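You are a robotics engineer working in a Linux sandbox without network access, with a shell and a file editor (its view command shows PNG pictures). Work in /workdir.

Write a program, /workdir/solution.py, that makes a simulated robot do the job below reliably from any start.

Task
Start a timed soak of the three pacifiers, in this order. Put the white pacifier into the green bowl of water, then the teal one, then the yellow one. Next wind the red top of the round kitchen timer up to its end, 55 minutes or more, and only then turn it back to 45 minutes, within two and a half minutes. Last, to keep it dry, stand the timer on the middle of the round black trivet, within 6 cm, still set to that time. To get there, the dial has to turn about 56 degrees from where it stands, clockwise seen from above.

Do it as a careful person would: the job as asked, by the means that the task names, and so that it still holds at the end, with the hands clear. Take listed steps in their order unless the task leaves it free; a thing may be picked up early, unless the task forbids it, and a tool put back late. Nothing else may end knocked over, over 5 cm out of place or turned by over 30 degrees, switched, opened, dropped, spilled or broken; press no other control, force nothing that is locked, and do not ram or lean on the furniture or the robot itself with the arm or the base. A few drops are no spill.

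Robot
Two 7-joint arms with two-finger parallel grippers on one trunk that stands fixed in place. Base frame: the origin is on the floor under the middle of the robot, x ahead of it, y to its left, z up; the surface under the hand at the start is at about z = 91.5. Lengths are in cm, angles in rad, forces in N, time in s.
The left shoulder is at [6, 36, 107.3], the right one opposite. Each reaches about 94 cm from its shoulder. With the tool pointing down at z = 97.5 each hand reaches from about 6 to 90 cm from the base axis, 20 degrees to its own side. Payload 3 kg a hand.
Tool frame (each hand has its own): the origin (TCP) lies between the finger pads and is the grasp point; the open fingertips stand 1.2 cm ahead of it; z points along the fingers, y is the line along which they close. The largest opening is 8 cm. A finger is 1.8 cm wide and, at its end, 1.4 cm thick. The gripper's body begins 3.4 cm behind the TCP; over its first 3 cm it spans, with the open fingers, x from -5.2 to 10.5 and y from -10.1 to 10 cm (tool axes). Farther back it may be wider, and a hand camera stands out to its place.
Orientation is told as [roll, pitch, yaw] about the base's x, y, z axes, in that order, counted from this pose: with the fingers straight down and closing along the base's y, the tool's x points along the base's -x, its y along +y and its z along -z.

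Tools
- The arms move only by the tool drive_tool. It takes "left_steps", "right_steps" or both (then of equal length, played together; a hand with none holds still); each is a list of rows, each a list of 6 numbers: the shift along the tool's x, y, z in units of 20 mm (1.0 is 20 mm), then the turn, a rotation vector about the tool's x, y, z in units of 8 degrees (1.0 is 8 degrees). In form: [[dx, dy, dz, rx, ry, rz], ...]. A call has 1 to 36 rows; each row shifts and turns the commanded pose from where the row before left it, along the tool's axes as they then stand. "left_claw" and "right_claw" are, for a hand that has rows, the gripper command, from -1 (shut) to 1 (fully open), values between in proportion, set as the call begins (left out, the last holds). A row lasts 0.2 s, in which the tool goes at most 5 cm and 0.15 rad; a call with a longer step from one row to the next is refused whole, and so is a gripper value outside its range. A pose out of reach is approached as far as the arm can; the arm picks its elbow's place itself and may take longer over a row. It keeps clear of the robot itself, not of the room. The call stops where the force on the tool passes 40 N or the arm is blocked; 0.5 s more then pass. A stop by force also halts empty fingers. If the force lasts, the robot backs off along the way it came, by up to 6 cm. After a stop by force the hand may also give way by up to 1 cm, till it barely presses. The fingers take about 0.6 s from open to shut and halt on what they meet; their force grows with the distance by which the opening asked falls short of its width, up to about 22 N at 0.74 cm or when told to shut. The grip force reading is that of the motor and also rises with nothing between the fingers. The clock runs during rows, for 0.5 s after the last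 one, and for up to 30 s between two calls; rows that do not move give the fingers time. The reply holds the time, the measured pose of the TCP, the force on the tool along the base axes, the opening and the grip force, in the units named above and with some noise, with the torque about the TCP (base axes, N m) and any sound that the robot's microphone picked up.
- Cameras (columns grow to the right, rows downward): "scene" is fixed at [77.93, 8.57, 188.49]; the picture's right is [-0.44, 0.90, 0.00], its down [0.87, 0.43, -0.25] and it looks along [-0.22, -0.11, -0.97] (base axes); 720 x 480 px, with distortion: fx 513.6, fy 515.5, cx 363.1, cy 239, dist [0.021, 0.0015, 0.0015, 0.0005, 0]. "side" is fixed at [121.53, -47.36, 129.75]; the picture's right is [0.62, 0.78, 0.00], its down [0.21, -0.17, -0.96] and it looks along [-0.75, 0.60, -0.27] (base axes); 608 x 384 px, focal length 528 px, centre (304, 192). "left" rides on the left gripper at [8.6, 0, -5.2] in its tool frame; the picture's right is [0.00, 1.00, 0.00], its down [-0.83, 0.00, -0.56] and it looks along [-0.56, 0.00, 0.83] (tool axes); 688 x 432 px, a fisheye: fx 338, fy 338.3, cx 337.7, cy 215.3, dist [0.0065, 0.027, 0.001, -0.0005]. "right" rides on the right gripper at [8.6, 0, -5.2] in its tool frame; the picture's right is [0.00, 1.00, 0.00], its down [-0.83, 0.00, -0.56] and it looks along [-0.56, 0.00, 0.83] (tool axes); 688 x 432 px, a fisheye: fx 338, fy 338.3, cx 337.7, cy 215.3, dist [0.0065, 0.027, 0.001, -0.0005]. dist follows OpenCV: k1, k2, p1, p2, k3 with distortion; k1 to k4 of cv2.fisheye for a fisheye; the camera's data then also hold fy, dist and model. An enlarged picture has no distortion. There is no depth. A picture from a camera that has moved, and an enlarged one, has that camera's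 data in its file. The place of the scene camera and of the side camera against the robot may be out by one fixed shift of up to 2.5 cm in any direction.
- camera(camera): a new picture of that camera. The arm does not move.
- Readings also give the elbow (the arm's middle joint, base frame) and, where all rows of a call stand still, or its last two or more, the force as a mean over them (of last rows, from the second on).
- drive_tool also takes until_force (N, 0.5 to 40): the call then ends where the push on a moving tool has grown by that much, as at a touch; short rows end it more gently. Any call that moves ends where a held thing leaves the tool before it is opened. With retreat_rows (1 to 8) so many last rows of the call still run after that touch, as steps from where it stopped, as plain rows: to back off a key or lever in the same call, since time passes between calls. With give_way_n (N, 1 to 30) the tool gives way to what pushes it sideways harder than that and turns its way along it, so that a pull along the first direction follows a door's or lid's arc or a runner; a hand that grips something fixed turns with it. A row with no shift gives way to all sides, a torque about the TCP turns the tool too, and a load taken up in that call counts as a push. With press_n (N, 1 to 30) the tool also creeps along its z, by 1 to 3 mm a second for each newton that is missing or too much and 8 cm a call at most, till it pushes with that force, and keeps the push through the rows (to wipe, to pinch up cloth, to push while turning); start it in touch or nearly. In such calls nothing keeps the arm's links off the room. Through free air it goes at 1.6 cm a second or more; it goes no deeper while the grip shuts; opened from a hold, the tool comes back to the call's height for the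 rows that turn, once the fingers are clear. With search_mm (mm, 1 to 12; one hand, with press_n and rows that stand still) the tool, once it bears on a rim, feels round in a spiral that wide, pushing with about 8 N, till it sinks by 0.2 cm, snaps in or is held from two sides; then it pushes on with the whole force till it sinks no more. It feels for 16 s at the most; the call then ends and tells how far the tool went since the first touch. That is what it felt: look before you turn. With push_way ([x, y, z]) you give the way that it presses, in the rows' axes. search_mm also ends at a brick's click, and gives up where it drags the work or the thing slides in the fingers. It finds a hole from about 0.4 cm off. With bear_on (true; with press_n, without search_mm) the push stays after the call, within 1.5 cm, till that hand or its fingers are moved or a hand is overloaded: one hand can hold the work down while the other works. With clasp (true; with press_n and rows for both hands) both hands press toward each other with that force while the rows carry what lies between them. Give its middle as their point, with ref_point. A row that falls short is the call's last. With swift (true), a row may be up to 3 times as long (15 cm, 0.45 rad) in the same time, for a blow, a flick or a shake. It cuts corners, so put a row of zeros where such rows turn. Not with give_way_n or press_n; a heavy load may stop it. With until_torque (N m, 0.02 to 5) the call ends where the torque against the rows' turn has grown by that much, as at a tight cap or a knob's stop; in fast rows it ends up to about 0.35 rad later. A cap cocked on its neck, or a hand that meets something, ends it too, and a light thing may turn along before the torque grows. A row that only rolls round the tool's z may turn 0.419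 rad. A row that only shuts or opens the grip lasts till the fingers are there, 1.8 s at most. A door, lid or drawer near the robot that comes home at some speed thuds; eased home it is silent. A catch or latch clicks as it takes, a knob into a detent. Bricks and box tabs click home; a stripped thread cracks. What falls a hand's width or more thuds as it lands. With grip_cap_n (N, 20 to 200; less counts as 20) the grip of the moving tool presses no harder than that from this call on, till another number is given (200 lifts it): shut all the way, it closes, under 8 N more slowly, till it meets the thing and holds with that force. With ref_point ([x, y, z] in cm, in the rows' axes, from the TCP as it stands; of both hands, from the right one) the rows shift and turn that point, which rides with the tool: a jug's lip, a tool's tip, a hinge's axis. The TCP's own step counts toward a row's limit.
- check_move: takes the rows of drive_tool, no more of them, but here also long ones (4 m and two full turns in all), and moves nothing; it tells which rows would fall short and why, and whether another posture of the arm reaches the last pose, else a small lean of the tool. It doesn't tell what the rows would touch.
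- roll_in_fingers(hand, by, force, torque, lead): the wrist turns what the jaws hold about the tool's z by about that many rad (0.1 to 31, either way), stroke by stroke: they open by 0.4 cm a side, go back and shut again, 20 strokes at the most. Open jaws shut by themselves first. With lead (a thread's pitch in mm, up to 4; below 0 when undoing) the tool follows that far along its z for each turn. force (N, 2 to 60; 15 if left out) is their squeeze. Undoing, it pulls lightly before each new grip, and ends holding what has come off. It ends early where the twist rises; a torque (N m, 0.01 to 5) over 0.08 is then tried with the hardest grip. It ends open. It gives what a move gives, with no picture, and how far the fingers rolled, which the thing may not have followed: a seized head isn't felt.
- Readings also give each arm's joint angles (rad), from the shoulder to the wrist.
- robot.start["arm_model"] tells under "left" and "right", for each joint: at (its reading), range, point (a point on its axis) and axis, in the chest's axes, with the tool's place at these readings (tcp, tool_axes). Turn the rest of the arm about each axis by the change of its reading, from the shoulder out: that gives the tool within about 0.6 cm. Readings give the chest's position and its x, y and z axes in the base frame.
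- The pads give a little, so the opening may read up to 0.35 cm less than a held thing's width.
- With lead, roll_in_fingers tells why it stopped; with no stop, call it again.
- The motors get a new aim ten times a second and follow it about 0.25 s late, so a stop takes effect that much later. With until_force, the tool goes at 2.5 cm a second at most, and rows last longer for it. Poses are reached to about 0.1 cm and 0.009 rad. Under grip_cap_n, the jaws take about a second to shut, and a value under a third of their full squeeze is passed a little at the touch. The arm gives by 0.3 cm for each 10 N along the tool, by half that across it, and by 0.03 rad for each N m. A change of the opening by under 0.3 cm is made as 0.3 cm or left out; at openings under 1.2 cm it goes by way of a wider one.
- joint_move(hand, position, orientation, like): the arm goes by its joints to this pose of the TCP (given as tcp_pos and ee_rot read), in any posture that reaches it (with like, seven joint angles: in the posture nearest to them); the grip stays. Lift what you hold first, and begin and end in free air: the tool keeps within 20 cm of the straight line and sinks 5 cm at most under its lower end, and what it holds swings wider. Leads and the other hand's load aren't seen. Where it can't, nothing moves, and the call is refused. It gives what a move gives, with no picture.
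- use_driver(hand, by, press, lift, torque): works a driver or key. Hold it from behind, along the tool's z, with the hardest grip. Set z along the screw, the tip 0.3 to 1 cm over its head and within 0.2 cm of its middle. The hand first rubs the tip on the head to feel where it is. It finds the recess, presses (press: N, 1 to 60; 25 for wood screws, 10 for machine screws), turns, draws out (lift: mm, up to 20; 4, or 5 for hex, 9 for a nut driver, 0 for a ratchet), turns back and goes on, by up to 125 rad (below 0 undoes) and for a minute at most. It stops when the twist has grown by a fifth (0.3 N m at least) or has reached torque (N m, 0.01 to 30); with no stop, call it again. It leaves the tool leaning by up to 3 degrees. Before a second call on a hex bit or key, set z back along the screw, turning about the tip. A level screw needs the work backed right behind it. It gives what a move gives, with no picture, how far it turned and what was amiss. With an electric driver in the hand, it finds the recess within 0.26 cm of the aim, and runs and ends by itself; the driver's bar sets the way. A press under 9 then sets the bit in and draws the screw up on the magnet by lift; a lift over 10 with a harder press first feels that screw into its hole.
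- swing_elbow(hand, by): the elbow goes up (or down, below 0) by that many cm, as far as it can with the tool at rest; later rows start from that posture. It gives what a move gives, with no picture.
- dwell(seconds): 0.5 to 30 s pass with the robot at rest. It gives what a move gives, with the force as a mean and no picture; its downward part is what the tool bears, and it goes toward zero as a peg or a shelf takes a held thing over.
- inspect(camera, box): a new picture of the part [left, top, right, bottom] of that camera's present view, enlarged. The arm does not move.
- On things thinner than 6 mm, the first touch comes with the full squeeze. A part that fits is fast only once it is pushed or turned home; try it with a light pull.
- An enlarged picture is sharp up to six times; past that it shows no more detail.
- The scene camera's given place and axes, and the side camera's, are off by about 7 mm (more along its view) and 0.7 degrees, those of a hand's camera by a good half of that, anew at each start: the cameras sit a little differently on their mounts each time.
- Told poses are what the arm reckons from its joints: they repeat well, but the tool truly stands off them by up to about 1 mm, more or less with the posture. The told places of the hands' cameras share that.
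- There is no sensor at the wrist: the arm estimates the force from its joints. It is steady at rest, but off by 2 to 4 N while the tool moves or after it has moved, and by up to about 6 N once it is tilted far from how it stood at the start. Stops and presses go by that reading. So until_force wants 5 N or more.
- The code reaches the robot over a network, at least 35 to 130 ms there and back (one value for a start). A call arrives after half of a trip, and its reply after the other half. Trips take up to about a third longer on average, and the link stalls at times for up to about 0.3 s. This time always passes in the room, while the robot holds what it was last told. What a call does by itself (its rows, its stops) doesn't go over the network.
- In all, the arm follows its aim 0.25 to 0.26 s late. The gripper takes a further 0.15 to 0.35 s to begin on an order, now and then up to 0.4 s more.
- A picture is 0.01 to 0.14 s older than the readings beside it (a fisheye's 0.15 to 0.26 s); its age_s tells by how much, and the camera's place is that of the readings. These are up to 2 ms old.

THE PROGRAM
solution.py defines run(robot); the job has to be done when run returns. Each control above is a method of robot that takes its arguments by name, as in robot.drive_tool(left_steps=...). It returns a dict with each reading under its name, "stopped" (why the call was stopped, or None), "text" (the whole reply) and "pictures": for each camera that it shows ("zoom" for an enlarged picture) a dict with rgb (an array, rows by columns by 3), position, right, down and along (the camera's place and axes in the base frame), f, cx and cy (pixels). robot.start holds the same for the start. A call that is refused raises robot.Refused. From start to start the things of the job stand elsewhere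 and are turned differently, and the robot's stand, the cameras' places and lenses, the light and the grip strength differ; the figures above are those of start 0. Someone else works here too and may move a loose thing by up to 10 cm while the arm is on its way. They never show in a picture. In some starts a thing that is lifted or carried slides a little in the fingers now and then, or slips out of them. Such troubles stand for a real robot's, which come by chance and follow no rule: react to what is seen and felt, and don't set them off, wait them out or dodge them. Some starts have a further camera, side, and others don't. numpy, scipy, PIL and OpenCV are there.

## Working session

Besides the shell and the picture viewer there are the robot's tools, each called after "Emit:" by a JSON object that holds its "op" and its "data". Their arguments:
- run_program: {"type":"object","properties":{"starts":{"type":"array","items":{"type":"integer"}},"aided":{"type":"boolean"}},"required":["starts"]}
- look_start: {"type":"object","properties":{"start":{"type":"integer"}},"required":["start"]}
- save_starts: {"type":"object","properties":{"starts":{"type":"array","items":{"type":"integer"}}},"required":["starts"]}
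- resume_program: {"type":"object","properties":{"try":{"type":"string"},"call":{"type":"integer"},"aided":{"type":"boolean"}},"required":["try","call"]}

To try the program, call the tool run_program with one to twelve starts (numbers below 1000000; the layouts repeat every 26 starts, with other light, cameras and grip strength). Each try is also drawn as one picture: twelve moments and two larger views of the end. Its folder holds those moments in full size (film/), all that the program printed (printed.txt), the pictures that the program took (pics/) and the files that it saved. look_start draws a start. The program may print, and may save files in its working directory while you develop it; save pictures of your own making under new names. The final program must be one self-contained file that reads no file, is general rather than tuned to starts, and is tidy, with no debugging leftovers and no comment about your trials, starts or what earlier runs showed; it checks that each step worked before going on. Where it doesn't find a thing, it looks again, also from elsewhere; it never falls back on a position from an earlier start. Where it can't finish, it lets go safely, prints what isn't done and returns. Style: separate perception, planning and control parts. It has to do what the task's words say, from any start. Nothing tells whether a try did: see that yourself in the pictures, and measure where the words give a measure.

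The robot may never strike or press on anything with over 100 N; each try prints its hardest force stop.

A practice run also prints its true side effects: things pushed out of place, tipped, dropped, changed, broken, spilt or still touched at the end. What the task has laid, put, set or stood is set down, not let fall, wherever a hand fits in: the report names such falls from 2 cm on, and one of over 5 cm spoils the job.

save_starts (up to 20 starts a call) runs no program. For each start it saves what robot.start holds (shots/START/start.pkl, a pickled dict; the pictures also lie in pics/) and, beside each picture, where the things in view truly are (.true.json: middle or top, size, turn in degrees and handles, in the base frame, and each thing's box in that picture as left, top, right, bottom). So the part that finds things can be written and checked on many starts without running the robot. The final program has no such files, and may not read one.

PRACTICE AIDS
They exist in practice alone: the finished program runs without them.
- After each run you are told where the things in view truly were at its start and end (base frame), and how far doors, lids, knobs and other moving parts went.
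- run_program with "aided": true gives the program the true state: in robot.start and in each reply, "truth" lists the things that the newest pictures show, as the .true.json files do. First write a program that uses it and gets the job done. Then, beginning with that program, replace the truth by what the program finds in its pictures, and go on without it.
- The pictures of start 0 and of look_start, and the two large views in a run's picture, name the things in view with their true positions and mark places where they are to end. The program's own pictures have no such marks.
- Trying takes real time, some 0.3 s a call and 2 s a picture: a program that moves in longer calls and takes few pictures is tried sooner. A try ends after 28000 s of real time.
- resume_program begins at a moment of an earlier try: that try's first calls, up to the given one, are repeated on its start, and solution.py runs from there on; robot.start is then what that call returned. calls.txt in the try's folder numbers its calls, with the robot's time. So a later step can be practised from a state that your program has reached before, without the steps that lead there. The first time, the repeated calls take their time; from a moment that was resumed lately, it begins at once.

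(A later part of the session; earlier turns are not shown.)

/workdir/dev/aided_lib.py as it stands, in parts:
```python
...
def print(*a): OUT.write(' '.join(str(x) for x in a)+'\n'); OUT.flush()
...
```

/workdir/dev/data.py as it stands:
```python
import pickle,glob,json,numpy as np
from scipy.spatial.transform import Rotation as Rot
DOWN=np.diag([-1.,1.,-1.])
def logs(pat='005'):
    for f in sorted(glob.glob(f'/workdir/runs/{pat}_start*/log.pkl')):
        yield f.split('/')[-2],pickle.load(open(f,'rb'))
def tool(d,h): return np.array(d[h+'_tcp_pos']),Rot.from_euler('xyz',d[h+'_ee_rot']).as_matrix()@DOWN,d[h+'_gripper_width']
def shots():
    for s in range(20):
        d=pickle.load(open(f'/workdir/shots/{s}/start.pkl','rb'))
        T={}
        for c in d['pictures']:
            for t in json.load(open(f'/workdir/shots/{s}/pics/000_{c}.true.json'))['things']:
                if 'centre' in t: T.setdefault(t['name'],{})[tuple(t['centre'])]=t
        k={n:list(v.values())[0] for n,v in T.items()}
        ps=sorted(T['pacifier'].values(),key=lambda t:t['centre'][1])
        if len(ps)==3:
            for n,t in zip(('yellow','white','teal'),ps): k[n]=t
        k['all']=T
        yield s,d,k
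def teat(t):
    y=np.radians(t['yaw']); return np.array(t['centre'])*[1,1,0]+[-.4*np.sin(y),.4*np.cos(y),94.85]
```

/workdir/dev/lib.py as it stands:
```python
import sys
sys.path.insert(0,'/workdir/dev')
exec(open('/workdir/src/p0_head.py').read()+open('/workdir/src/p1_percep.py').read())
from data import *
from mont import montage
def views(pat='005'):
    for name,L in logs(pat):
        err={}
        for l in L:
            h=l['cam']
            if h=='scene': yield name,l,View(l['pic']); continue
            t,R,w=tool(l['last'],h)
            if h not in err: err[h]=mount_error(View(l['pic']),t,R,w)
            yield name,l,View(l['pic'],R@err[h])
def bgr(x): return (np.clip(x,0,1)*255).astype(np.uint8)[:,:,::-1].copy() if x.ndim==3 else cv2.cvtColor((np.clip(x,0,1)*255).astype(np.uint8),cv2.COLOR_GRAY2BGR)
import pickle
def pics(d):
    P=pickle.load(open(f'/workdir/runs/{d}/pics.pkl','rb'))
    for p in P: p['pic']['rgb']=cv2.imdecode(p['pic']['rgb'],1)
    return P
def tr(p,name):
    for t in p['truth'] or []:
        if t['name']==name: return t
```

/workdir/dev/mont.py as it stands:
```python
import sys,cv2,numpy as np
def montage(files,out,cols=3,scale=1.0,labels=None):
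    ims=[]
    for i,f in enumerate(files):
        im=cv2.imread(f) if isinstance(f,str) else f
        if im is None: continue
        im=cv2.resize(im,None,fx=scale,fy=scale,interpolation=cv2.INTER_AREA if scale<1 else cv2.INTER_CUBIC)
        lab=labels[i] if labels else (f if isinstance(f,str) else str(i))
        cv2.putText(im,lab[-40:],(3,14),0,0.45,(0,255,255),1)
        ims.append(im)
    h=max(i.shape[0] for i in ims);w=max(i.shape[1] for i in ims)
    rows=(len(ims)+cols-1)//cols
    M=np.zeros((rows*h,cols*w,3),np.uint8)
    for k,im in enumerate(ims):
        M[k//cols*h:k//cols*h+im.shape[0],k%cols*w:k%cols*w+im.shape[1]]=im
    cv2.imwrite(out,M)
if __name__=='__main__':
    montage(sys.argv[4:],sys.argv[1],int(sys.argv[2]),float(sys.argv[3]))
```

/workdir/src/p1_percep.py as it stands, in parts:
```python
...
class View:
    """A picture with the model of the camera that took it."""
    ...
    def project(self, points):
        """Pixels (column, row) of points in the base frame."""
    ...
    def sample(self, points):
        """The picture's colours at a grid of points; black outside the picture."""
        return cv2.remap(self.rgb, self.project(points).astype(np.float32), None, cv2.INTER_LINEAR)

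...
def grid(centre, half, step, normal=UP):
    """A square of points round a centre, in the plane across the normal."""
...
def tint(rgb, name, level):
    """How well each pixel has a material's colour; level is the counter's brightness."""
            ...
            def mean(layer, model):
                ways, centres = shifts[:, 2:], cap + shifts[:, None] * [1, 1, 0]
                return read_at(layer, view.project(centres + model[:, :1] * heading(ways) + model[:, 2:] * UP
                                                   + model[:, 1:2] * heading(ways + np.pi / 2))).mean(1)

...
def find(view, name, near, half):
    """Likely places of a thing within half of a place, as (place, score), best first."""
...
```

Emit:
{"op": "run_program", "data": {"starts": [20,21,22,23,24,25,104,107,111,116]}}

```text
start 20: the program ran to its end; ended at 157 s after 110 calls; force stops 0; side effects: none; picture: runs/022_start20/film.png
truly, at the start (base frame, cm): pacifier middle [60.0, -8.4, 93.5], turned 0.0 degrees; cereal bowl middle [74.0, -10.3, 94.3], turned -163.0 degrees; pacifier middle [76.0, 6.6, 93.5], turned 0.0 degrees; pacifier middle [58.0, -18.4, 93.5], turned 0.0 degrees; dial middle [63.0, 7.0, 96.3], turned to 289.3 degrees (shut 0.0, open 355.0); kitchen timer middle [63.0, 7.0, 93.2], turned 0.0 degrees; trivet top [63.0, 26.0, 93.3], turned 0.0 degrees; bottle teat middle [65.5, 42.0, 105.1], turned 0.0 degrees; muffin box lid middle [75.1, -42.0, 98.4], turned to -0.0 degrees (shut 0.0, open 150.0); muffin middle [69.0, -43.6, 95.4]; trivet middle [63.0, 26.0, 92.4], turned 0.0 degrees; baby bottle middle [65.5, 42.0, 97.6], turned 0.0 degrees; muffin middle [84.8, -34.1, 95.4]; muffin middle [80.6, -41.0, 95.4]; muffin box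 middle [75.0, -42.0, 93.5], turned 59.0 degrees; muffin middle [64.9, -50.5, 95.4]
truly, at the end (base frame, cm): pacifier middle [72.6, -9.1, 94.4], turned -17.0 degrees; cereal bowl middle [74.0, -10.3, 94.3], turned -163.0 degrees; pacifier middle [76.1, -11.0, 94.5], turned -25.0 degrees; pacifier middle [73.8, -12.0, 94.6], turned -11.0 degrees; dial middle [63.0, 26.0, 98.1], turned to 270.8 degrees (shut 0.0, open 355.0); kitchen timer middle [63.0, 26.0, 95.0], turned 18.0 degrees; trivet top [63.0, 26.0, 93.3], turned 0.0 degrees; bottle teat middle [65.5, 42.0, 105.1], turned 0.0 degrees; paper towel middle [46.2, -49.5, 91.6], its own corners [[34.0, -46.0, 91.5], [48.4, -62.0, 91.5], [58.4, -53.0, 91.7], [44.0, -37.0, 91.5]], 100% lying open; baby bottle middle [65.5, 42.0, 97.6], turned 0.0 degrees; muffin middle [64.9, -50.5, 95.4]; trivet middle [63.0, 26.0, 92.4], turned 0.0 degrees; muffin middle [69.0, -43.6, 95.4]; muffin box lid middle [75.1, -42.0, 98.4], turned to -0.0 degrees (shut 0.0, open 150.0)
truly, parts that move: dial turns from 0 (shut) to 355 (open) degrees: 289.3 at the start, 270.8 to 349.2 on the way, 270.8 at the end; muffin box lid turns from 0 (shut) to 150 (open) degrees: -0 at the start, -0 to -0 on the way, -0 at the end
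done: put the white pacifier into the bowl
done: put the teal pacifier into the bowl
done: put the yellow pacifier into the bowl
done: set the timer
done: stand the timer on the trivet

start 21: the program ran to its end; ended at 162 s after 107 calls; force stops 0; side effects: none; picture: runs/022_start21/film.png
truly, at the start (base frame, cm): pacifier middle [65.0, -8.4, 93.5], turned 0.0 degrees; cereal bowl middle [92.4, -12.2, 94.3], turned 100.0 degrees; pacifier middle [81.0, 6.6, 93.5], turned 0.0 degrees; pacifier middle [63.0, -18.4, 93.5], turned 0.0 degrees; dial middle [68.0, 7.0, 96.3], turned to 289.3 degrees (shut 0.0, open 355.0); kitchen timer middle [68.0, 7.0, 93.2], turned 0.0 degrees; trivet top [68.0, 26.0, 93.3], turned 0.0 degrees; bottle teat middle [70.5, 42.0, 105.1], turned 0.0 degrees; trivet middle [68.0, 26.0, 92.4], turned 0.0 degrees; baby bottle middle [70.5, 42.0, 97.6], turned 0.0 degrees; muffin box lid middle [80.1, -42.0, 98.4], turned to -0.0 degrees (shut 0.0, open 150.0); muffin middle [74.0, -43.6, 95.4]; muffin middle [89.8, -34.1, 95.4]; muffin box middle [80.0, -42.0, 93.5], turned 59.0 degrees; muffin middle [69.9, -50.5, 95.4]; muffin middle [85.6, -41.0, 95.4]
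truly, at the end (base frame, cm): pacifier middle [89.8, -11.9, 94.4], turned -6.0 degrees; cereal bowl middle [92.4, -12.2, 94.3], turned 100.0 degrees; pacifier middle [91.7, -9.4, 94.4], turned -39.0 degrees; pacifier middle [92.8, -14.1, 94.6], turned 11.0 degrees; dial middle [68.0, 25.8, 98.1], turned to 272.3 degrees (shut 0.0, open 355.0); kitchen timer middle [68.0, 25.8, 95.0], turned 15.0 degrees; trivet top [68.0, 26.0, 93.3], turned 0.0 degrees; bottle teat middle [70.5, 42.0, 105.1], turned 0.0 degrees; paper towel middle [51.2, -49.5, 91.6], its own corners [[39.0, -46.0, 91.5], [53.4, -62.0, 91.5], [63.4, -53.0, 91.7], [49.0, -37.0, 91.5]], 100% lying open; baby bottle middle [70.5, 42.0, 97.6], turned 0.0 degrees; muffin middle [69.9, -50.5, 95.4]; trivet middle [68.0, 26.0, 92.4], turned 0.0 degrees; muffin middle [74.0, -43.6, 95.4]
truly, parts that move: dial turns from 0 (shut) to 355 (open) degrees: 289.3 at the start, 272.3 to 352.5 on the way, 272.3 at the end; muffin box lid turns from 0 (shut) to 150 (open) degrees: -0 at the start, -0 to -0 on the way, -0 at the end
done: put the white pacifier into the bowl
done: put the teal pacifier into the bowl
done: put the yellow pacifier into the bowl
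done: set the timer
done: stand the timer on the trivet

start 22: the program ran to its end; ended at 264 s after 142 calls; force stops 0; side effects: none; picture: runs/022_start22/film.png
truly, at the start (base frame, cm): pacifier middle [65.0, -13.4, 93.5], turned 0.0 degrees; cereal bowl middle [91.9, -13.5, 94.3], turned 108.0 degrees; pacifier middle [81.0, 1.6, 93.5], turned 0.0 degrees; pacifier middle [63.0, -23.4, 93.5], turned 0.0 degrees; dial middle [68.0, 2.0, 96.3], turned to 289.3 degrees (shut 0.0, open 355.0); kitchen timer middle [68.0, 2.0, 93.2], turned 0.0 degrees; trivet top [68.0, 21.0, 93.3], turned 0.0 degrees; bottle teat middle [70.5, 37.0, 105.1], turned 0.0 degrees; trivet middle [68.0, 21.0, 92.4], turned 0.0 degrees; baby bottle middle [70.5, 37.0, 97.6], turned 0.0 degrees; walnut middle [84.2, 18.5, 93.0], turned -180.0 degrees; muffin middle [74.0, -48.6, 95.4]; muffin box lid middle [80.1, -47.0, 98.4], turned to -0.0 degrees (shut 0.0, open 150.0); walnut middle [85.2, 15.6, 93.0], turned -6.0 degrees; nut tub lid middle [89.5, 17.0, 96.4], turned 20.0 degrees; walnut middle [86.4, 12.5, 93.0], turned -9.0 degrees
truly, at the end (base frame, cm): pacifier middle [65.0, -13.4, 93.5], turned 0.0 degrees; cereal bowl middle [91.9, -13.5, 94.3], turned 108.0 degrees; pacifier middle [81.0, 1.6, 93.5], turned 0.0 degrees; pacifier middle [63.0, -23.4, 93.5], turned 0.0 degrees; dial middle [68.0, 2.0, 96.3], turned to 262.8 degrees (shut 0.0, open 355.0); kitchen timer middle [68.0, 2.0, 93.2], turned 0.0 degrees; trivet top [68.0, 21.0, 93.3], turned 0.0 degrees; bottle teat middle [70.5, 37.0, 105.1], turned 0.0 degrees; paper towel middle [51.2, -54.5, 91.6], its own corners [[39.0, -51.0, 91.5], [53.4, -67.0, 91.5], [63.4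, -58.0, 91.7], [49.0, -42.0, 91.5]], 100% lying open; baby bottle middle [70.5, 37.0, 97.6], turned 0.0 degrees; muffin middle [69.9, -55.5, 95.4]; trivet middle [68.0, 21.0, 92.4], turned 0.0 degrees
truly, parts that move: dial turns from 0 (shut) to 355 (open) degrees: 289.3 at the start, 262.8 to 289.3 on the way, 262.8 at the end; muffin box lid turns from 0 (shut) to 150 (open) degrees: -0 at the start, -0 to -0 on the way, -0 at the end
stopped: the white pacifier was not found; not done: put the white pacifier into the bowl, put the teal pacifier into the bowl, put the yellow pacifier into the bowl, set the timer, stand the timer on the trivet

start 23: the program ran to its end; ended at 164 s after 112 calls; force stops 0; side effects: none; picture: runs/022_start23/film.png
truly, at the start (base frame, cm): pacifier middle [70.0, -13.4, 93.5], turned 0.0 degrees; cereal bowl middle [90.2, -13.8, 94.3], turned -119.0 degrees; pacifier middle [86.0, 1.6, 93.5], turned 0.0 degrees; pacifier middle [68.0, -23.4, 93.5], turned 0.0 degrees; dial middle [73.0, 2.0, 96.3], turned to 289.3 degrees (shut 0.0, open 355.0); kitchen timer middle [73.0, 2.0, 93.2], turned 0.0 degrees; trivet top [73.0, 21.0, 93.3], turned 0.0 degrees; bottle teat middle [75.5, 37.0, 105.1], turned 0.0 degrees; trivet middle [73.0, 21.0, 92.4], turned 0.0 degrees; baby bottle middle [75.5, 37.0, 97.6], turned 0.0 degrees; paper towel middle [56.2, -54.5, 91.6], its own corners [[44.0, -51.0, 91.5], [58.4, -67.0, 91.5], [68.4, -58.0, 91.7], [54.0, -42.0, 91.5]], 100% lying open; walnut middle [89.2, 18.5, 93.0], turned -180.0 degrees; walnut middle [90.2, 15.6, 93.0], turned -6.0 degrees; walnut middle [91.4, 12.5, 93.0], turned -9.0 degrees; nut tub lid middle [94.5, 17.0, 96.4], turned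 20.0 degrees; walnut middle [92.1, 19.5, 93.0], turned 81.0 degrees
truly, at the end (base frame, cm): pacifier middle [87.3, -13.5, 94.5], turned -10.0 degrees; cereal bowl middle [90.2, -13.8, 94.3], turned -119.0 degrees; pacifier middle [92.4, -15.1, 94.4], turned 28.0 degrees; pacifier middle [89.7, -11.5, 94.5], turned 19.0 degrees; dial middle [73.0, 21.0, 98.1], turned to 271.3 degrees (shut 0.0, open 355.0); kitchen timer middle [73.0, 21.0, 95.0], turned 3.0 degrees; trivet top [73.0, 21.0, 93.3], turned 0.0 degrees; paper towel middle [56.2, -54.5, 91.6], its own corners [[44.0, -51.0, 91.5], [58.4, -67.0, 91.5], [68.4, -58.0, 91.7], [54.0, -42.0, 91.5]], 100% lying open; bottle teat middle [75.5, 37.0, 105.1], turned 0.0 degrees; baby bottle middle [75.5, 37.0, 97.6], turned 0.0 degrees
truly, parts that move: dial turns from 0 (shut) to 355 (open) degrees: 289.3 at the start, 271.3 to 344.6 on the way, 271.3 at the end; muffin box lid turns from 0 (shut) to 150 (open) degrees: -0 at the start, -0 to -0 on the way, -0 at the end
done: put the white pacifier into the bowl
done: put the teal pacifier into the bowl
done: put the yellow pacifier into the bowl
done: set the timer
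done: stand the timer on the trivet

start 24: the program ran to its end; ended at 147 s after 105 calls; force stops 0; side effects: none; picture: runs/022_start24/film.png
truly, at the start (base frame, cm): pacifier middle [65.0, -13.4, 93.5], turned 0.0 degrees; cereal bowl middle [82.8, -18.0, 94.3], turned -89.0 degrees; pacifier middle [81.0, 1.6, 93.5], turned 0.0 degrees; pacifier middle [63.0, -23.4, 93.5], turned 0.0 degrees; dial middle [68.0, 2.0, 96.3], turned to 289.3 degrees (shut 0.0, open 355.0); kitchen timer middle [68.0, 2.0, 93.2], turned 0.0 degrees; trivet top [68.0, 21.0, 93.3], turned 0.0 degrees; bottle teat middle [70.5, 37.0, 105.1], turned 0.0 degrees; trivet middle [68.0, 21.0, 92.4], turned 0.0 degrees; baby bottle middle [70.5, 37.0, 97.6], turned 0.0 degrees; walnut middle [84.2, 18.5, 93.0], turned -180.0 degrees; cookie middle [85.1, 33.8, 94.4], turned 120.0 degrees; walnut middle [85.2, 15.6, 93.0], turned -6.0 degrees; cookie middle [85.1, 33.8, 93.4], turned -120.0 degrees; cookie middle [85.1, 33.8, 92.4], turned 0.0 degrees; walnut middle [87.1, 19.5, 93.0], turned 81.0 degrees
truly, at the end (base frame, cm): pacifier middle [85.8, -16.9, 94.7], turned 5.0 degrees; cereal bowl middle [82.8, -18.0, 94.3], turned -89.0 degrees; pacifier middle [83.0, -18.4, 94.4], turned -15.0 degrees; pacifier middle [82.0, -15.9, 94.4], turned 18.0 degrees; dial middle [67.9, 21.1, 98.1], turned to 270.9 degrees (shut 0.0, open 355.0); kitchen timer middle [67.9, 21.1, 95.0], turned 15.0 degrees; trivet top [68.0, 21.0, 93.3], turned 0.0 degrees; bottle teat middle [70.5, 37.0, 105.1], turned 0.0 degrees; paper towel middle [51.2, -54.5, 91.6], its own corners [[39.0, -51.0, 91.5], [53.4, -67.0, 91.5], [63.4, -58.0, 91.7], [49.0, -42.0,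 91.5]], 100% lying open; baby bottle middle [70.5, 37.0, 97.6], turned 0.0 degrees; muffin middle [69.9, -55.5, 95.4]; trivet middle [68.0, 21.0, 92.4], turned 0.0 degrees
truly, parts that move: dial turns from 0 (shut) to 355 (open) degrees: 289.3 at the start, 270.9 to 344.8 on the way, 270.9 at the end; muffin box lid turns from 0 (shut) to 150 (open) degrees: -0 at the start, -0 to -0 on the way, -0 at the end
done: put the white pacifier into the bowl
done: put the teal pacifier into the bowl
done: put the yellow pacifier into the bowl
done: set the timer
done: stand the timer on the trivet

start 25: the program ran to its end; ended at 161 s after 115 calls; force stops 0; side effects: none; picture: runs/022_start25/film.png
truly, at the start (base frame, cm): pacifier middle [70.0, -8.4, 93.5], turned 0.0 degrees; cereal bowl middle [94.0, -11.2, 94.3], turned 176.0 degrees; pacifier middle [86.0, 6.6, 93.5], turned 0.0 degrees; pacifier middle [68.0, -18.4, 93.5], turned 0.0 degrees; dial middle [73.0, 7.0, 96.3], turned to 289.3 degrees (shut 0.0, open 355.0); kitchen timer middle [73.0, 7.0, 93.2], turned 0.0 degrees; trivet top [73.0, 26.0, 93.3], turned 0.0 degrees; bottle teat middle [75.5, 42.0, 105.1], turned 0.0 degrees; trivet middle [73.0, 26.0, 92.4], turned 0.0 degrees; baby bottle middle [75.5, 42.0, 97.6], turned 0.0 degrees; muffin box lid middle [85.1, -42.0, 98.4], turned to -0.0 degrees (shut 0.0, open 150.0); muffin middle [79.0, -43.6, 95.4]; muffin middle [74.9, -50.5, 95.4]; muffin box middle [85.0, -42.0, 93.5], turned 59.0 degrees; muffin middle [94.8, -34.1, 95.4]; muffin middle [90.6, -41.0, 95.4]
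truly, at the end (base frame, cm): pacifier middle [93.0, -10.6, 94.5], turned 4.0 degrees; cereal bowl middle [94.0, -11.2, 94.3], turned 177.0 degrees; pacifier middle [94.9, -8.4, 94.7], turned -12.0 degrees; pacifier middle [96.3, -11.0, 94.4], turned 1.0 degrees; dial middle [73.1, 25.8, 98.1], turned to 273.1 degrees (shut 0.0, open 355.0); kitchen timer middle [73.1, 25.8, 95.0], turned 12.0 degrees; trivet top [73.0, 26.0, 93.3], turned 0.0 degrees; paper towel middle [56.2, -49.5, 91.6], its own corners [[44.0, -46.0, 91.5], [58.4, -62.0, 91.5], [68.4, -53.0, 91.7], [54.0, -37.0, 91.5]], 100% lying open; bottle teat middle [75.5, 42.0, 105.1], turned 0.0 degrees; baby bottle middle [75.5, 42.0, 97.6], turned 0.0 degrees
truly, parts that move: dial turns from 0 (shut) to 355 (open) degrees: 289.3 at the start, 273.1 to 342.8 on the way, 273.1 at the end; muffin box lid turns from 0 (shut) to 150 (open) degrees: -0 at the start, -0 to -0 on the way, -0 at the end
done: put the white pacifier into the bowl
done: put the teal pacifier into the bowl
done: put the yellow pacifier into the bowl
done: set the timer
done: stand the timer on the trivet

start 104: the program ran to its end; ended at 154 s after 112 calls; force stops 0; side effects: none; picture: runs/022_start104/film.png
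truly, at the start (base frame, cm): pacifier middle [65.0, -8.4, 93.5], turned 0.0 degrees; cereal bowl middle [82.4, -9.8, 94.3], turned -125.0 degrees; pacifier middle [81.0, 6.6, 93.5], turned 0.0 degrees; pacifier middle [63.0, -18.4, 93.5], turned 0.0 degrees; dial middle [68.0, 7.0, 96.3], turned to 289.3 degrees (shut 0.0, open 355.0); kitchen timer middle [68.0, 7.0, 93.2], turned 0.0 degrees; trivet top [68.0, 26.0, 93.3], turned 0.0 degrees; bottle teat middle [70.5, 42.0, 105.1], turned 0.0 degrees; trivet middle [68.0, 26.0, 92.4], turned 0.0 degrees; baby bottle middle [70.5, 42.0, 97.6], turned 0.0 degrees
truly, at the end (base frame, cm): pacifier middle [84.7, -11.8, 94.6], turned -21.0 degrees; cereal bowl middle [82.4, -9.8, 94.3], turned -125.0 degrees; pacifier middle [83.0, -6.5, 94.5], turned -29.0 degrees; pacifier middle [81.1, -11.2, 94.5], turned 8.0 degrees; dial middle [68.1, 25.9, 98.1], turned to 273.7 degrees (shut 0.0, open 355.0); kitchen timer middle [68.1, 25.9, 95.0], turned 7.0 degrees; trivet top [68.0, 26.0, 93.3], turned 0.0 degrees; bottle teat middle [70.5, 42.0, 105.1], turned 0.0 degrees; paper towel middle [51.2, -49.5, 91.6], its own corners [[39.0, -46.0, 91.5], [53.4, -62.0, 91.5], [63.4, -53.0, 91.7], [49.0, -37.0, 91.5]], 100% lying open; baby bottle middle [70.5, 42.0, 97.6], turned 0.0 degrees; muffin middle [69.9, -50.5, 95.4]; trivet middle [68.0, 26.0, 92.4], turned 0.0 degrees; muffin middle [74.0, -43.6, 95.4]
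truly, parts that move: dial turns from 0 (shut) to 355 (open) degrees: 289.3 at the start, 273.7 to 346.6 on the way, 273.7 at the end; muffin box lid turns from 0 (shut) to 150 (open) degrees: -0 at the start, -0 to -0 on the way, -0 at the end
done: put the white pacifier into the bowl
done: put the teal pacifier into the bowl
done: put the yellow pacifier into the bowl
done: set the timer
done: stand the timer on the trivet

start 107: the program ran to its end; ended at 170 s after 125 calls; force stops 1, the hardest at 40 N; side effects: none; picture: runs/022_start107/film.png
truly, at the start (base frame, cm): pacifier middle [65.0, -8.4, 93.5], turned 0.0 degrees; cereal bowl middle [83.1, -8.0, 94.3], turned 148.0 degrees; pacifier middle [81.0, 6.6, 93.5], turned 0.0 degrees; pacifier middle [63.0, -18.4, 93.5], turned 0.0 degrees; dial middle [68.0, 7.0, 96.3], turned to 289.2 degrees (shut 0.0, open 355.0); kitchen timer middle [68.0, 7.0, 93.2], turned 0.0 degrees; trivet top [68.0, 26.0, 93.3], turned 0.0 degrees; bottle teat middle [70.5, 42.0, 105.1], turned 0.0 degrees; trivet middle [68.0, 26.0, 92.4], turned 0.0 degrees; baby bottle middle [70.5, 42.0, 97.6], turned 0.0 degrees; walnut middle [84.2, 23.5, 93.0], turned -180.0 degrees; nut tub lid middle [89.5, 22.0, 96.4], turned 20.0 degrees; walnut middle [85.2, 20.6, 93.0], turned -6.0 degrees; walnut middle [86.4, 17.5, 93.0], turned -9.0 degrees; walnut middle [87.1, 24.5, 93.0], turned 81.0 degrees; walnut middle [88.0, 21.7, 93.0], turned -26.0 degrees
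truly, at the end (base frame, cm): pacifier middle [82.1, -6.0, 94.5], turned -2.0 degrees; cereal bowl middle [83.1, -8.0, 94.3], turned 148.0 degrees; pacifier middle [82.6, -9.6, 94.4], turned -5.0 degrees; pacifier middle [80.0, -9.2, 94.8], turned 14.0 degrees; dial middle [68.1, 25.9, 98.1], turned to 269.3 degrees (shut 0.0, open 355.0); kitchen timer middle [68.1, 25.9, 95.0], turned 19.0 degrees; trivet top [68.0, 26.0, 93.3], turned 0.0 degrees; bottle teat middle [70.5, 42.0, 105.1], turned 0.0 degrees; paper towel middle [51.2, -49.5, 91.6], its own corners [[39.0, -46.0, 91.5], [53.4, -62.0, 91.5], [63.4, -53.0, 91.7], [49.0, -37.0, 91.5]], 100% lying open; baby bottle middle [70.5, 42.0, 97.6], turned 0.0 degrees; muffin middle [69.9, -50.5, 95.4]; trivet middle [68.0, 26.0, 92.4], turned 0.0 degrees; muffin middle [74.0, -43.6, 95.4]
truly, parts that move: dial turns from 0 (shut) to 355 (open) degrees: 289.2 at the start, 269.3 to 347.4 on the way, 269.3 at the end; muffin box lid turns from 0 (shut) to 150 (open) degrees: -0 at the start, -0 to -0 on the way, -0 at the end
done: put the white pacifier into the bowl
done: put the teal pacifier into the bowl
done: put the yellow pacifier into the bowl
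done: set the timer
done: stand the timer on the trivet

start 111: the program ran to its end; ended at 168 s after 116 calls; force stops 0; side effects: none; picture: runs/022_start111/film.png
truly, at the start (base frame, cm): pacifier middle [65.0, -18.4, 93.5], turned 0.0 degrees; cereal bowl middle [77.9, -20.7, 94.3], turned -95.0 degrees; pacifier middle [81.0, -3.4, 93.5], turned 0.0 degrees; pacifier middle [63.0, -28.4, 93.5], turned 0.0 degrees; dial middle [68.0, -3.0, 96.3], turned to 289.3 degrees (shut 0.0, open 355.0); kitchen timer middle [68.0, -3.0, 93.2], turned 0.0 degrees; trivet top [68.0, 16.0, 93.3], turned 0.0 degrees; muffin middle [74.0, -53.6, 95.4]; paper towel middle [51.2, -59.5, 91.6], its own corners [[39.0, -56.0, 91.5], [53.4, -72.0, 91.5], [63.4, -63.0, 91.7], [49.0, -47.0, 91.5]], 100% lying open; muffin box lid middle [80.1, -52.0, 98.4], turned to -0.0 degrees (shut 0.0, open 150.0); muffin middle [69.9, -60.5, 95.4]; muffin box middle [80.0, -52.0, 93.5], turned 59.0 degrees; bottle teat middle [70.5, 32.0, 105.1], turned 0.0 degrees; trivet middle [68.0, 16.0, 92.4], turned 0.0 degrees; muffin middle [81.4, -58.0, 95.4]; muffin middle [85.6, -51.0, 95.4]
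truly, at the end (base frame, cm): pacifier middle [80.2, -18.3, 94.7], turned -24.0 degrees; cereal bowl middle [77.9, -20.7, 94.3], turned -95.0 degrees; pacifier middle [77.8, -17.7, 94.5], turned -45.0 degrees; pacifier middle [78.8, -22.3, 94.5], turned 21.0 degrees; dial middle [67.9, 15.9, 98.1], turned to 272.3 degrees (shut 0.0, open 355.0); kitchen timer middle [67.9, 15.9, 95.0], turned 11.0 degrees; trivet top [68.0, 16.0, 93.3], turned 0.0 degrees; bottle teat middle [70.5, 32.0, 105.1], turned 0.0 degrees; paper towel middle [51.2, -59.5, 91.6], its own corners [[39.0, -56.0, 91.5], [53.4, -72.0, 91.5], [63.4, -63.0, 91.7], [49.0, -47.0, 91.5]], 100% lying open; baby bottle middle [70.5, 32.0, 97.6], turned 0.0 degrees
truly, parts that move: dial turns from 0 (shut) to 355 (open) degrees: 289.3 at the start, 272.3 to 346.8 on the way, 272.3 at the end; muffin box lid turns from 0 (shut) to 150 (open) degrees: -0 at the start, -0 to -0 on the way, -0 at the end
done: put the white pacifier into the bowl
done: put the teal pacifier into the bowl
done: put the yellow pacifier into the bowl
done: set the timer
done: stand the timer on the trivet

start 116: the program ran to its end; ended at 155 s after 120 calls; force stops 0; side effects: none; picture: runs/022_start116/film.png
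truly, at the start (base frame, cm): pacifier middle [70.0, -18.4, 93.5], turned 0.0 degrees; cereal bowl middle [83.0, -20.6, 94.3], turned -95.0 degrees; pacifier middle [86.0, -3.4, 93.5], turned 0.0 degrees; pacifier middle [68.0, -28.4, 93.5], turned 0.0 degrees; dial middle [73.0, -3.0, 96.3], turned to 289.3 degrees (shut 0.0, open 355.0); kitchen timer middle [73.0, -3.0, 93.2], turned 0.0 degrees; trivet top [73.0, 16.0, 93.3], turned 0.0 degrees; bottle teat middle [75.5, 32.0, 105.1], turned 0.0 degrees; baby bottle middle [75.5, 32.0, 97.6], turned 0.0 degrees; trivet middle [73.0, 16.0, 92.4], turned 0.0 degrees; paper towel middle [56.2, -59.5, 91.6], its own corners [[44.0, -56.0, 91.5], [58.4, -72.0, 91.5], [68.4, -63.0, 91.7], [54.0, -47.0, 91.5]], 100% lying open; cookie middle [90.1, 28.8, 94.4], turned 120.0 degrees; cookie middle [90.1, 28.8, 93.4], turned -120.0 degrees; walnut middle [89.2, 13.5, 93.0], turned -180.0 degrees; cookie middle [88.7, 36.5, 94.4], turned -120.0 degrees; cookie middle [90.1, 28.8, 92.4], turned 0.0 degrees
truly, at the end (base frame, cm): pacifier middle [82.1, -20.0, 94.5], turned -11.0 degrees; cereal bowl middle [83.0, -20.6, 94.3], turned -95.0 degrees; pacifier middle [86.2, -18.8, 94.4], turned -37.0 degrees; pacifier middle [84.3, -22.7, 95.1], turned -5.0 degrees; dial middle [73.3, 16.0, 98.1], turned to 270.5 degrees (shut 0.0, open 355.0); kitchen timer middle [73.3, 16.0, 95.0], turned 14.0 degrees; trivet top [73.0, 16.0, 93.3], turned 0.0 degrees; bottle teat middle [75.5, 32.0, 105.1], turned 0.0 degrees; paper towel middle [56.2, -59.5, 91.6], its own corners [[44.0, -56.0, 91.5], [58.4, -72.0, 91.5], [68.4, -63.0, 91.7], [54.0, -47.0, 91.5]], 100% lying open; baby bottle middle [75.5, 32.0, 97.6], turned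 0.0 degrees
truly, parts that move: dial turns from 0 (shut) to 355 (open) degrees: 289.3 at the start, 270.5 to 349.7 on the way, 270.5 at the end; muffin box lid turns from 0 (shut) to 150 (open) degrees: -0 at the start, -0 to -0 on the way, -0 at the end
done: put the white pacifier into the bowl
done: put the teal pacifier into the bowl
done: put the yellow pacifier into the bowl
done: set the timer
done: stand the timer on the trivet
```

```bash
cd /workdir; ls runs/022_start22 runs/022_start22/pics | head -70 | tr '\n' ' '; echo; grep -n -i -B3 -A3 "stopped\|force" runs/022_start107/calls.txt | cut -c1-220 | head -40; tail -30 runs/022_start107/calls.txt | cut -c1-200 | head -5
```

```text
runs/022_start22: calls.txt film film.png pics printed.txt solution.py  runs/022_start22/pics: 000_left.json 000_left.png 000_right.json 000_right.png 000_scene.json 000_scene.png 000_side.json 000_side.png 004_scene.json 004_scene.png 009_right.json 009_right.png 012_right.json 012_right.png 014_scene.json 014_scene.png 018_right.json 018_right.png 021_right.json 021_right.png 024_scene.json 024_scene.png 028_right.json 028_right.png 031_right.json 031_right.png 034_scene.json 034_scene.png 038_right.json 038_right.png 040_right.json 040_right.png 043_right.json 043_right.png 050_left.json 050_left.png 053_left.json 053_left.png 055_left.json 055_left.png 061_right.json 061_right.png 065_right.json 065_right.png 067_scene.json 067_scene.png 071_right.json 071_right.png 073_right.json 073_right.png 075_right.json 075_right.png 080_left.json 080_left.png 083_left.json 083_left.png 085_left.json 085_left.png 091_right.json 091_right.png 095_right.json 
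96 137.2 s drive_tool
97 137.3 s camera
98 139.1 s drive_tool
99 140.4 s drive_tool
100 143.7 s drive_tool
```

View /workdir/runs/022_start22/film.png

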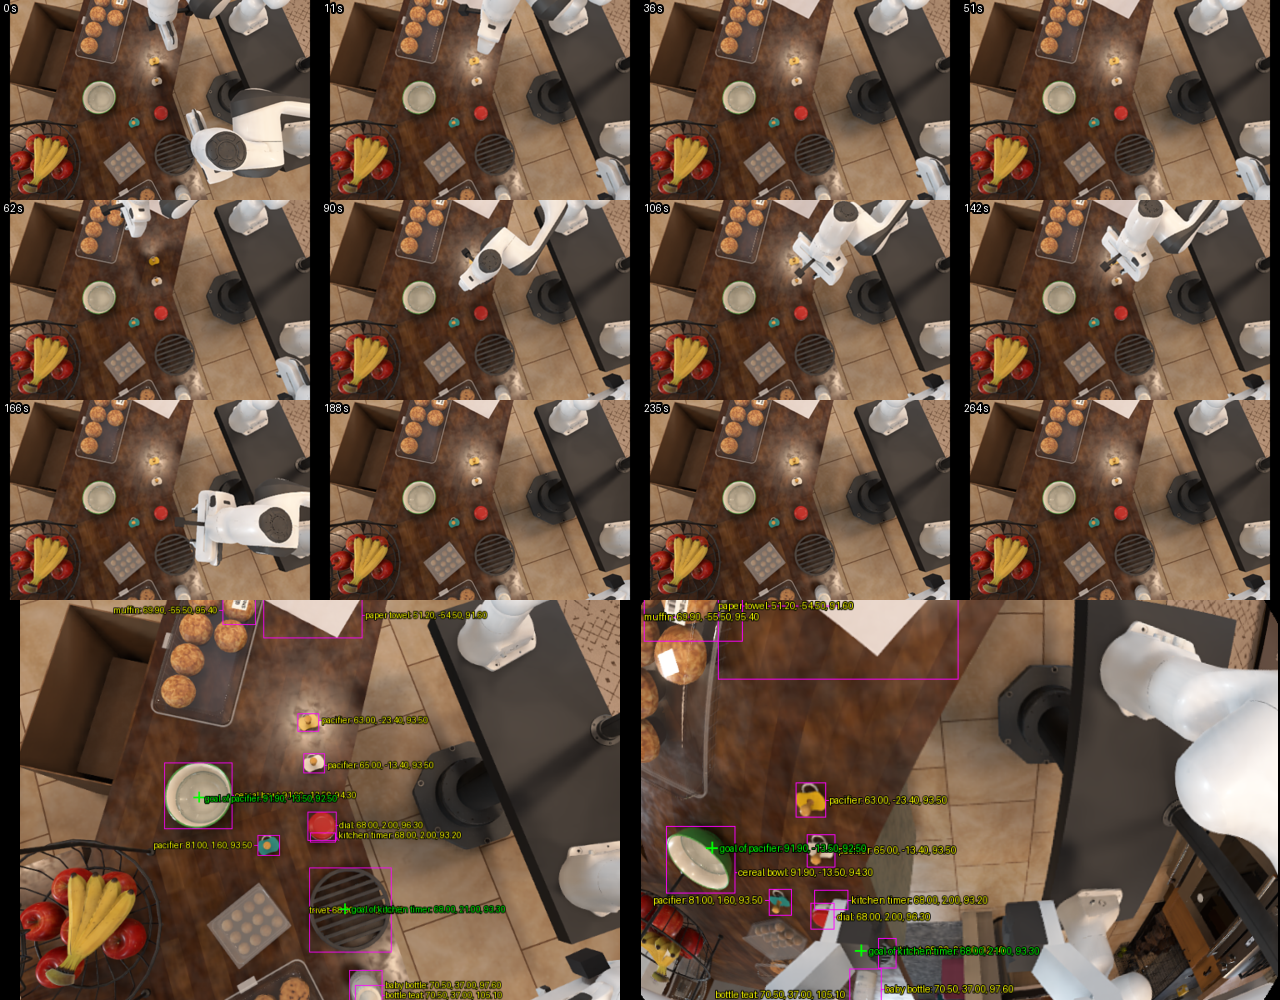

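```bash
cd /workdir/dev; cat ../runs/022_start22/pics/009_right.json; cat > t50.py <<'EOF'
from lib import *
import json,glob,os
def load(f):
    j=json.load(open(f)); j['rgb']=cv2.imread(f[:-5]+'.png')[:,:,::-1].copy(); return j
if __name__=='__main__':
  ims=[];lab=[]
  c=np.array([65,-13.9,94.8])
  for f in sorted(glob.glob('/workdir/runs/022_start22/pics/*.json')):
    if 'side' in f: continue
    v=View(load(f)); px=v.project(c)
    if not(0<px[0]<v.rgb.shape[1] and 0<px[1]<v.rgb.shape[0]): continue
    r=find(v,'white',c,30)
    hsv=cv2.cvtColor(v.sample(grid(c,.3,.1)),cv2.COLOR_RGB2HSV).reshape(-1,3).mean(0)
    print(os.path.basename(f),'level %.2f'%v.level,np.round(hsv,2),[(np.round(p[:2]).tolist(),round(s,2)) for p,s in r])
    rgb=v.sample(grid(c,5,.06)); ims+= [bgr(rgb),bgr(np.stack([tint(rgb,'teat',v.level),tint(rgb,'white',v.level),tint(rgb,'yellow',v.level)],-1))]; lab+=[os.path.basename(f)[:9],'']
  montage(ims[:32],'m1.png',8,0.85,lab)
EOF
python3 t50.py | head -24
```

```text
{"position": [70.42, -10.57, 110.31], "right": [0.3686, -0.9296, -0.0031], "down": [-0.8542, -0.3401, 0.3934], "along": [-0.3667, -0.1424, -0.9194], "f": 338.0, "cx": 337.7, "cy": 215.3, "fy": 338.3, "dist": [0.0065, 0.027, 0.001, -0.0005], "model": "fisheye", "age_s": 0.179}000_left.json level 0.30 [27.97  0.64  0.47] [([65.0, -13.0], 0.73), ([98.0, -22.0], 0.33)]
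000_right.json level 0.33 [27.53  0.7   0.68] []
000_scene.json level 0.34 [25.67  0.19  0.81] [([64.0, -13.0], 0.95), ([71.0, -47.0], 0.31)]
004_scene.json level 0.34 [30.4   0.19  0.94] [([64.0, -13.0], 0.92)]
009_right.json level 0.28 [23.46  0.44  0.5 ] []
012_right.json level 0.32 [22.53  0.51  0.5 ] []
014_scene.json level 0.34 [31.11  0.19  0.94] [([64.0, -13.0], 0.91), ([71.0, -47.0], 0.35), ([91.0, -42.0], 0.3)]
018_right.json level 0.32 [23.78  0.4   0.58] []
021_right.json level 0.32 [23.08  0.51  0.5 ] []
024_scene.json level 0.34 [31.35  0.19  0.94] [([64.0, -13.0], 0.91), ([91.0, -42.0], 0.33)]
028_right.json level 0.29 [24.52  0.39  0.75] []
031_right.json level 0.30 [23.08  0.51  0.49] []
034_scene.json level 0.34 [30.83  0.19  0.94] [([64.0, -13.0], 0.91), ([71.0, -47.0], 0.42)]
038_right.json level 0.29 [23.15  0.47  0.4 ] []
040_right.json level 0.34 [21.65  0.51  0.52] [([65.0, -23.0], 0.38)]
043_right.json level 0.31 [24.6   0.53  0.57] []
050_left.json level 0.32 [31.38  0.67  0.85] [([65.0, -14.0], 0.79)]
053_left.json level 0.32 [31.56  0.67  0.68] [([65.0, -14.0], 0.71), ([60.0, -8.0], 0.34)]
061_right.json level 0.28 [24.91  0.49  0.74] []
065_right.json level 0.35 [22.71  0.5   0.53] []
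067_scene.json level 0.33 [31.2   0.19  0.94] [([64.0, -13.0], 0.91), ([91.0, -42.0], 0.37), ([88.0, -47.0], 0.31)]
071_right.json level 0.32 [22.92  0.47  0.42] []
073_right.json level 0.32 [22.11  0.5   0.58] [([65.0, -23.0], 0.37)]
075_right.json level 0.34 [24.88  0.53  0.62] [([62.0, -24.0], 0.31)]
```

View /workdir/dev/m1.png

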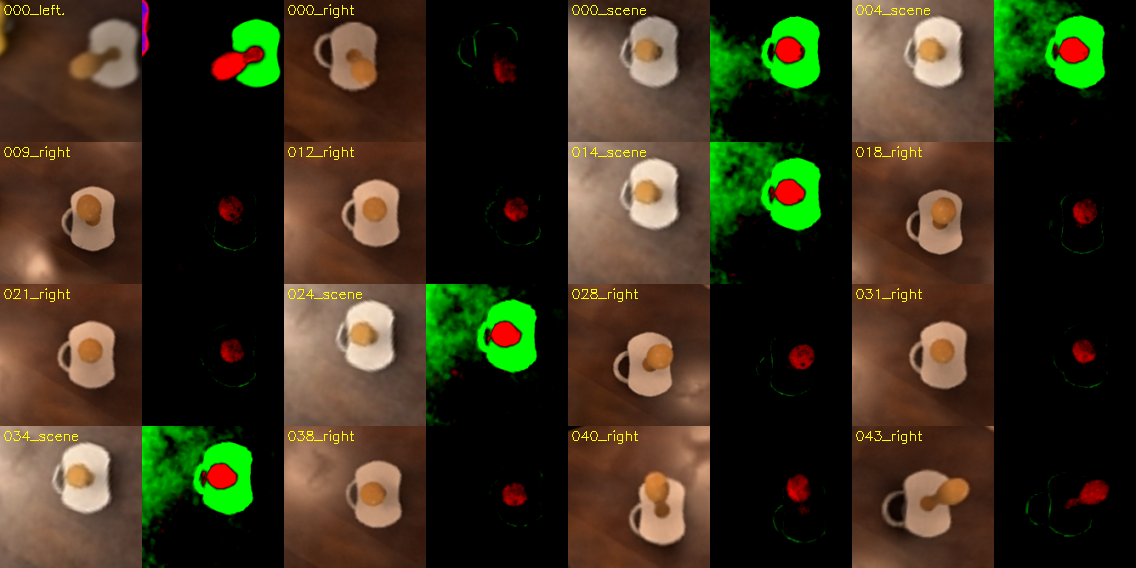

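```bash
cd /workdir; ls shots | tr '\n' ' '; echo; cat dev/data.py | head -40; cd dev; python3 - <<'EOF'
import cv2
from mont import montage
ims=[cv2.imread(f'/workdir/runs/022_start22/pics/{n}.png') for n in('000_right','000_left','009_right','004_scene')]
ims=[cv2.resize(i,(688,432)) for i in ims]
montage(ims,'m1.png',2,0.8,['r','l','r9','s'])
EOF
```

```text
0 1 10 11 12 13 14 15 16 17 18 19 2 3 4 5 6 7 8 9 
import pickle,glob,json,numpy as np
from scipy.spatial.transform import Rotation as Rot
DOWN=np.diag([-1.,1.,-1.])
def logs(pat='005'):
    for f in sorted(glob.glob(f'/workdir/runs/{pat}_start*/log.pkl')):
        yield f.split('/')[-2],pickle.load(open(f,'rb'))
def tool(d,h): return np.array(d[h+'_tcp_pos']),Rot.from_euler('xyz',d[h+'_ee_rot']).as_matrix()@DOWN,d[h+'_gripper_width']
def shots():
    for s in range(20):
        d=pickle.load(open(f'/workdir/shots/{s}/start.pkl','rb'))
        T={}
        for c in d['pictures']:
            for t in json.load(open(f'/workdir/shots/{s}/pics/000_{c}.true.json'))['things']:
                if 'centre' in t: T.setdefault(t['name'],{})[tuple(t['centre'])]=t
        k={n:list(v.values())[0] for n,v in T.items()}
        ps=sorted(T['pacifier'].values(),key=lambda t:t['centre'][1])
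        if len(ps)==3:
            for n,t in zip(('yellow','white','teal'),ps): k[n]=t
        k['all']=T
        yield s,d,k
def teat(t):
    y=np.radians(t['yaw']); return np.array(t['centre'])*[1,1,0]+[-.4*np.sin(y),.4*np.cos(y),94.85]
```

View /workdir/dev/m1.png

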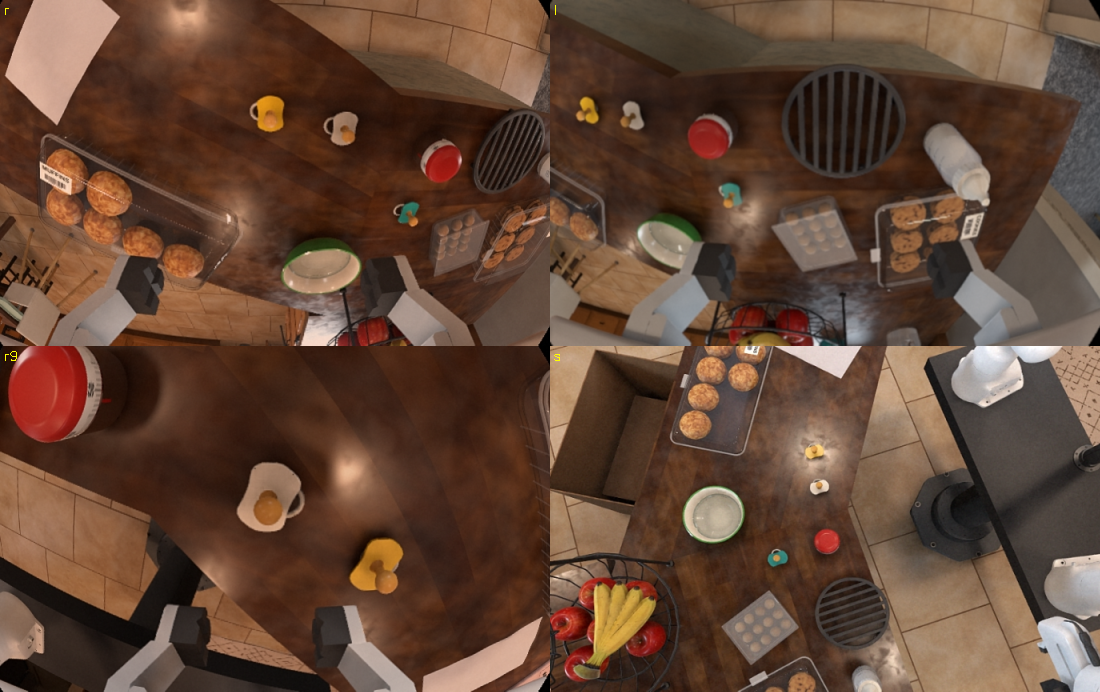

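Emit:
{"op": "save_starts", "data": {"starts": [1000,1001,1002,1003,1004,1005,1006,1007,1008,1009,1010,1011,1012,1013,1014,1015,1016,1017,1018,1019]}}

```text
shots/1000: start.pkl, pics/000_scene.true.json, pics/000_right.true.json, pics/000_left.true.json, pics/000_side.true.json
shots/1001: start.pkl, pics/000_scene.true.json, pics/000_right.true.json, pics/000_left.true.json, pics/000_side.true.json
shots/1002: start.pkl, pics/000_scene.true.json, pics/000_right.true.json, pics/000_left.true.json, pics/000_side.true.json
shots/1003: start.pkl, pics/000_scene.true.json, pics/000_right.true.json, pics/000_left.true.json, pics/000_side.true.json
shots/1004: start.pkl, pics/000_scene.true.json, pics/000_right.true.json, pics/000_left.true.json, pics/000_side.true.json
shots/1005: start.pkl, pics/000_scene.true.json, pics/000_right.true.json, pics/000_left.true.json, pics/000_side.true.json
shots/1006: start.pkl, pics/000_scene.true.json, pics/000_right.true.json, pics/000_left.true.json, pics/000_side.true.json
shots/1007: start.pkl, pics/000_scene.true.json, pics/000_right.true.json, pics/000_left.true.json, pics/000_side.true.json
shots/1008: start.pkl, pics/000_scene.true.json, pics/000_right.true.json, pics/000_left.true.json, pics/000_side.true.json
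shots/1009: start.pkl, pics/000_scene.true.json, pics/000_right.true.json, pics/000_left.true.json, pics/000_side.true.json
shots/1010: start.pkl, pics/000_scene.true.json, pics/000_right.true.json, pics/000_left.true.json, pics/000_side.true.json
shots/1011: start.pkl, pics/000_scene.true.json, pics/000_right.true.json, pics/000_left.true.json, pics/000_side.true.json
shots/1012: start.pkl, pics/000_scene.true.json, pics/000_right.true.json, pics/000_left.true.json, pics/000_side.true.json
shots/1013: start.pkl, pics/000_scene.true.json, pics/000_right.true.json, pics/000_left.true.json, pics/000_side.true.json
shots/1014: start.pkl, pics/000_scene.true.json, pics/000_right.true.json, pics/000_left.true.json, pics/000_side.true.json
shots/1015: start.pkl, pics/000_scene.true.json, pics/000_right.true.json, pics/000_left.true.json, pics/000_side.true.json
shots/1016: start.pkl, pics/000_scene.true.json, pics/000_right.true.json, pics/000_left.true.json, pics/000_side.true.json
shots/1017: start.pkl, pics/000_scene.true.json, pics/000_right.true.json, pics/000_left.true.json, pics/000_side.true.json
shots/1018: start.pkl, pics/000_scene.true.json, pics/000_right.true.json, pics/000_left.true.json, pics/000_side.true.json
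shots/1019: start.pkl, pics/000_scene.true.json, pics/000_right.true.json, pics/000_left.true.json, pics/000_side.true.json
```

Emit:
{"op": "save_starts", "data": {"starts": [1020,1021,1022,1023,1024,1025,1026,1027,1028,1029,1030,1031,1032,1033,1034,1035,1036,1037,1038,1039]}}

```text
shots/1020: start.pkl, pics/000_scene.true.json, pics/000_right.true.json, pics/000_left.true.json, pics/000_side.true.json
shots/1021: start.pkl, pics/000_scene.true.json, pics/000_right.true.json, pics/000_left.true.json, pics/000_side.true.json
shots/1022: start.pkl, pics/000_scene.true.json, pics/000_right.true.json, pics/000_left.true.json, pics/000_side.true.json
shots/1023: start.pkl, pics/000_scene.true.json, pics/000_right.true.json, pics/000_left.true.json, pics/000_side.true.json
shots/1024: start.pkl, pics/000_scene.true.json, pics/000_right.true.json, pics/000_left.true.json, pics/000_side.true.json
shots/1025: start.pkl, pics/000_scene.true.json, pics/000_right.true.json, pics/000_left.true.json, pics/000_side.true.json
shots/1026: start.pkl, pics/000_scene.true.json, pics/000_right.true.json, pics/000_left.true.json, pics/000_side.true.json
shots/1027: start.pkl, pics/000_scene.true.json, pics/000_right.true.json, pics/000_left.true.json, pics/000_side.true.json
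shots/1028: start.pkl, pics/000_scene.true.json, pics/000_right.true.json, pics/000_left.true.json, pics/000_side.true.json
shots/1029: start.pkl, pics/000_scene.true.json, pics/000_right.true.json, pics/000_left.true.json, pics/000_side.true.json
shots/1030: start.pkl, pics/000_scene.true.json, pics/000_right.true.json, pics/000_left.true.json, pics/000_side.true.json
shots/1031: start.pkl, pics/000_scene.true.json, pics/000_right.true.json, pics/000_left.true.json, pics/000_side.true.json
shots/1032: start.pkl, pics/000_scene.true.json, pics/000_right.true.json, pics/000_left.true.json, pics/000_side.true.json
shots/1033: start.pkl, pics/000_scene.true.json, pics/000_right.true.json, pics/000_left.true.json, pics/000_side.true.json
shots/1034: start.pkl, pics/000_scene.true.json, pics/000_right.true.json, pics/000_left.true.json, pics/000_side.true.json
shots/1035: start.pkl, pics/000_scene.true.json, pics/000_right.true.json, pics/000_left.true.json, pics/000_side.true.json
shots/1036: start.pkl, pics/000_scene.true.json, pics/000_right.true.json, pics/000_left.true.json, pics/000_side.true.json
shots/1037: start.pkl, pics/000_scene.true.json, pics/000_right.true.json, pics/000_left.true.json, pics/000_side.true.json
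shots/1038: start.pkl, pics/000_scene.true.json, pics/000_right.true.json, pics/000_left.true.json, pics/000_side.true.json
shots/1039: start.pkl, pics/000_scene.true.json, pics/000_right.true.json, pics/000_left.true.json, pics/000_side.true.json
```

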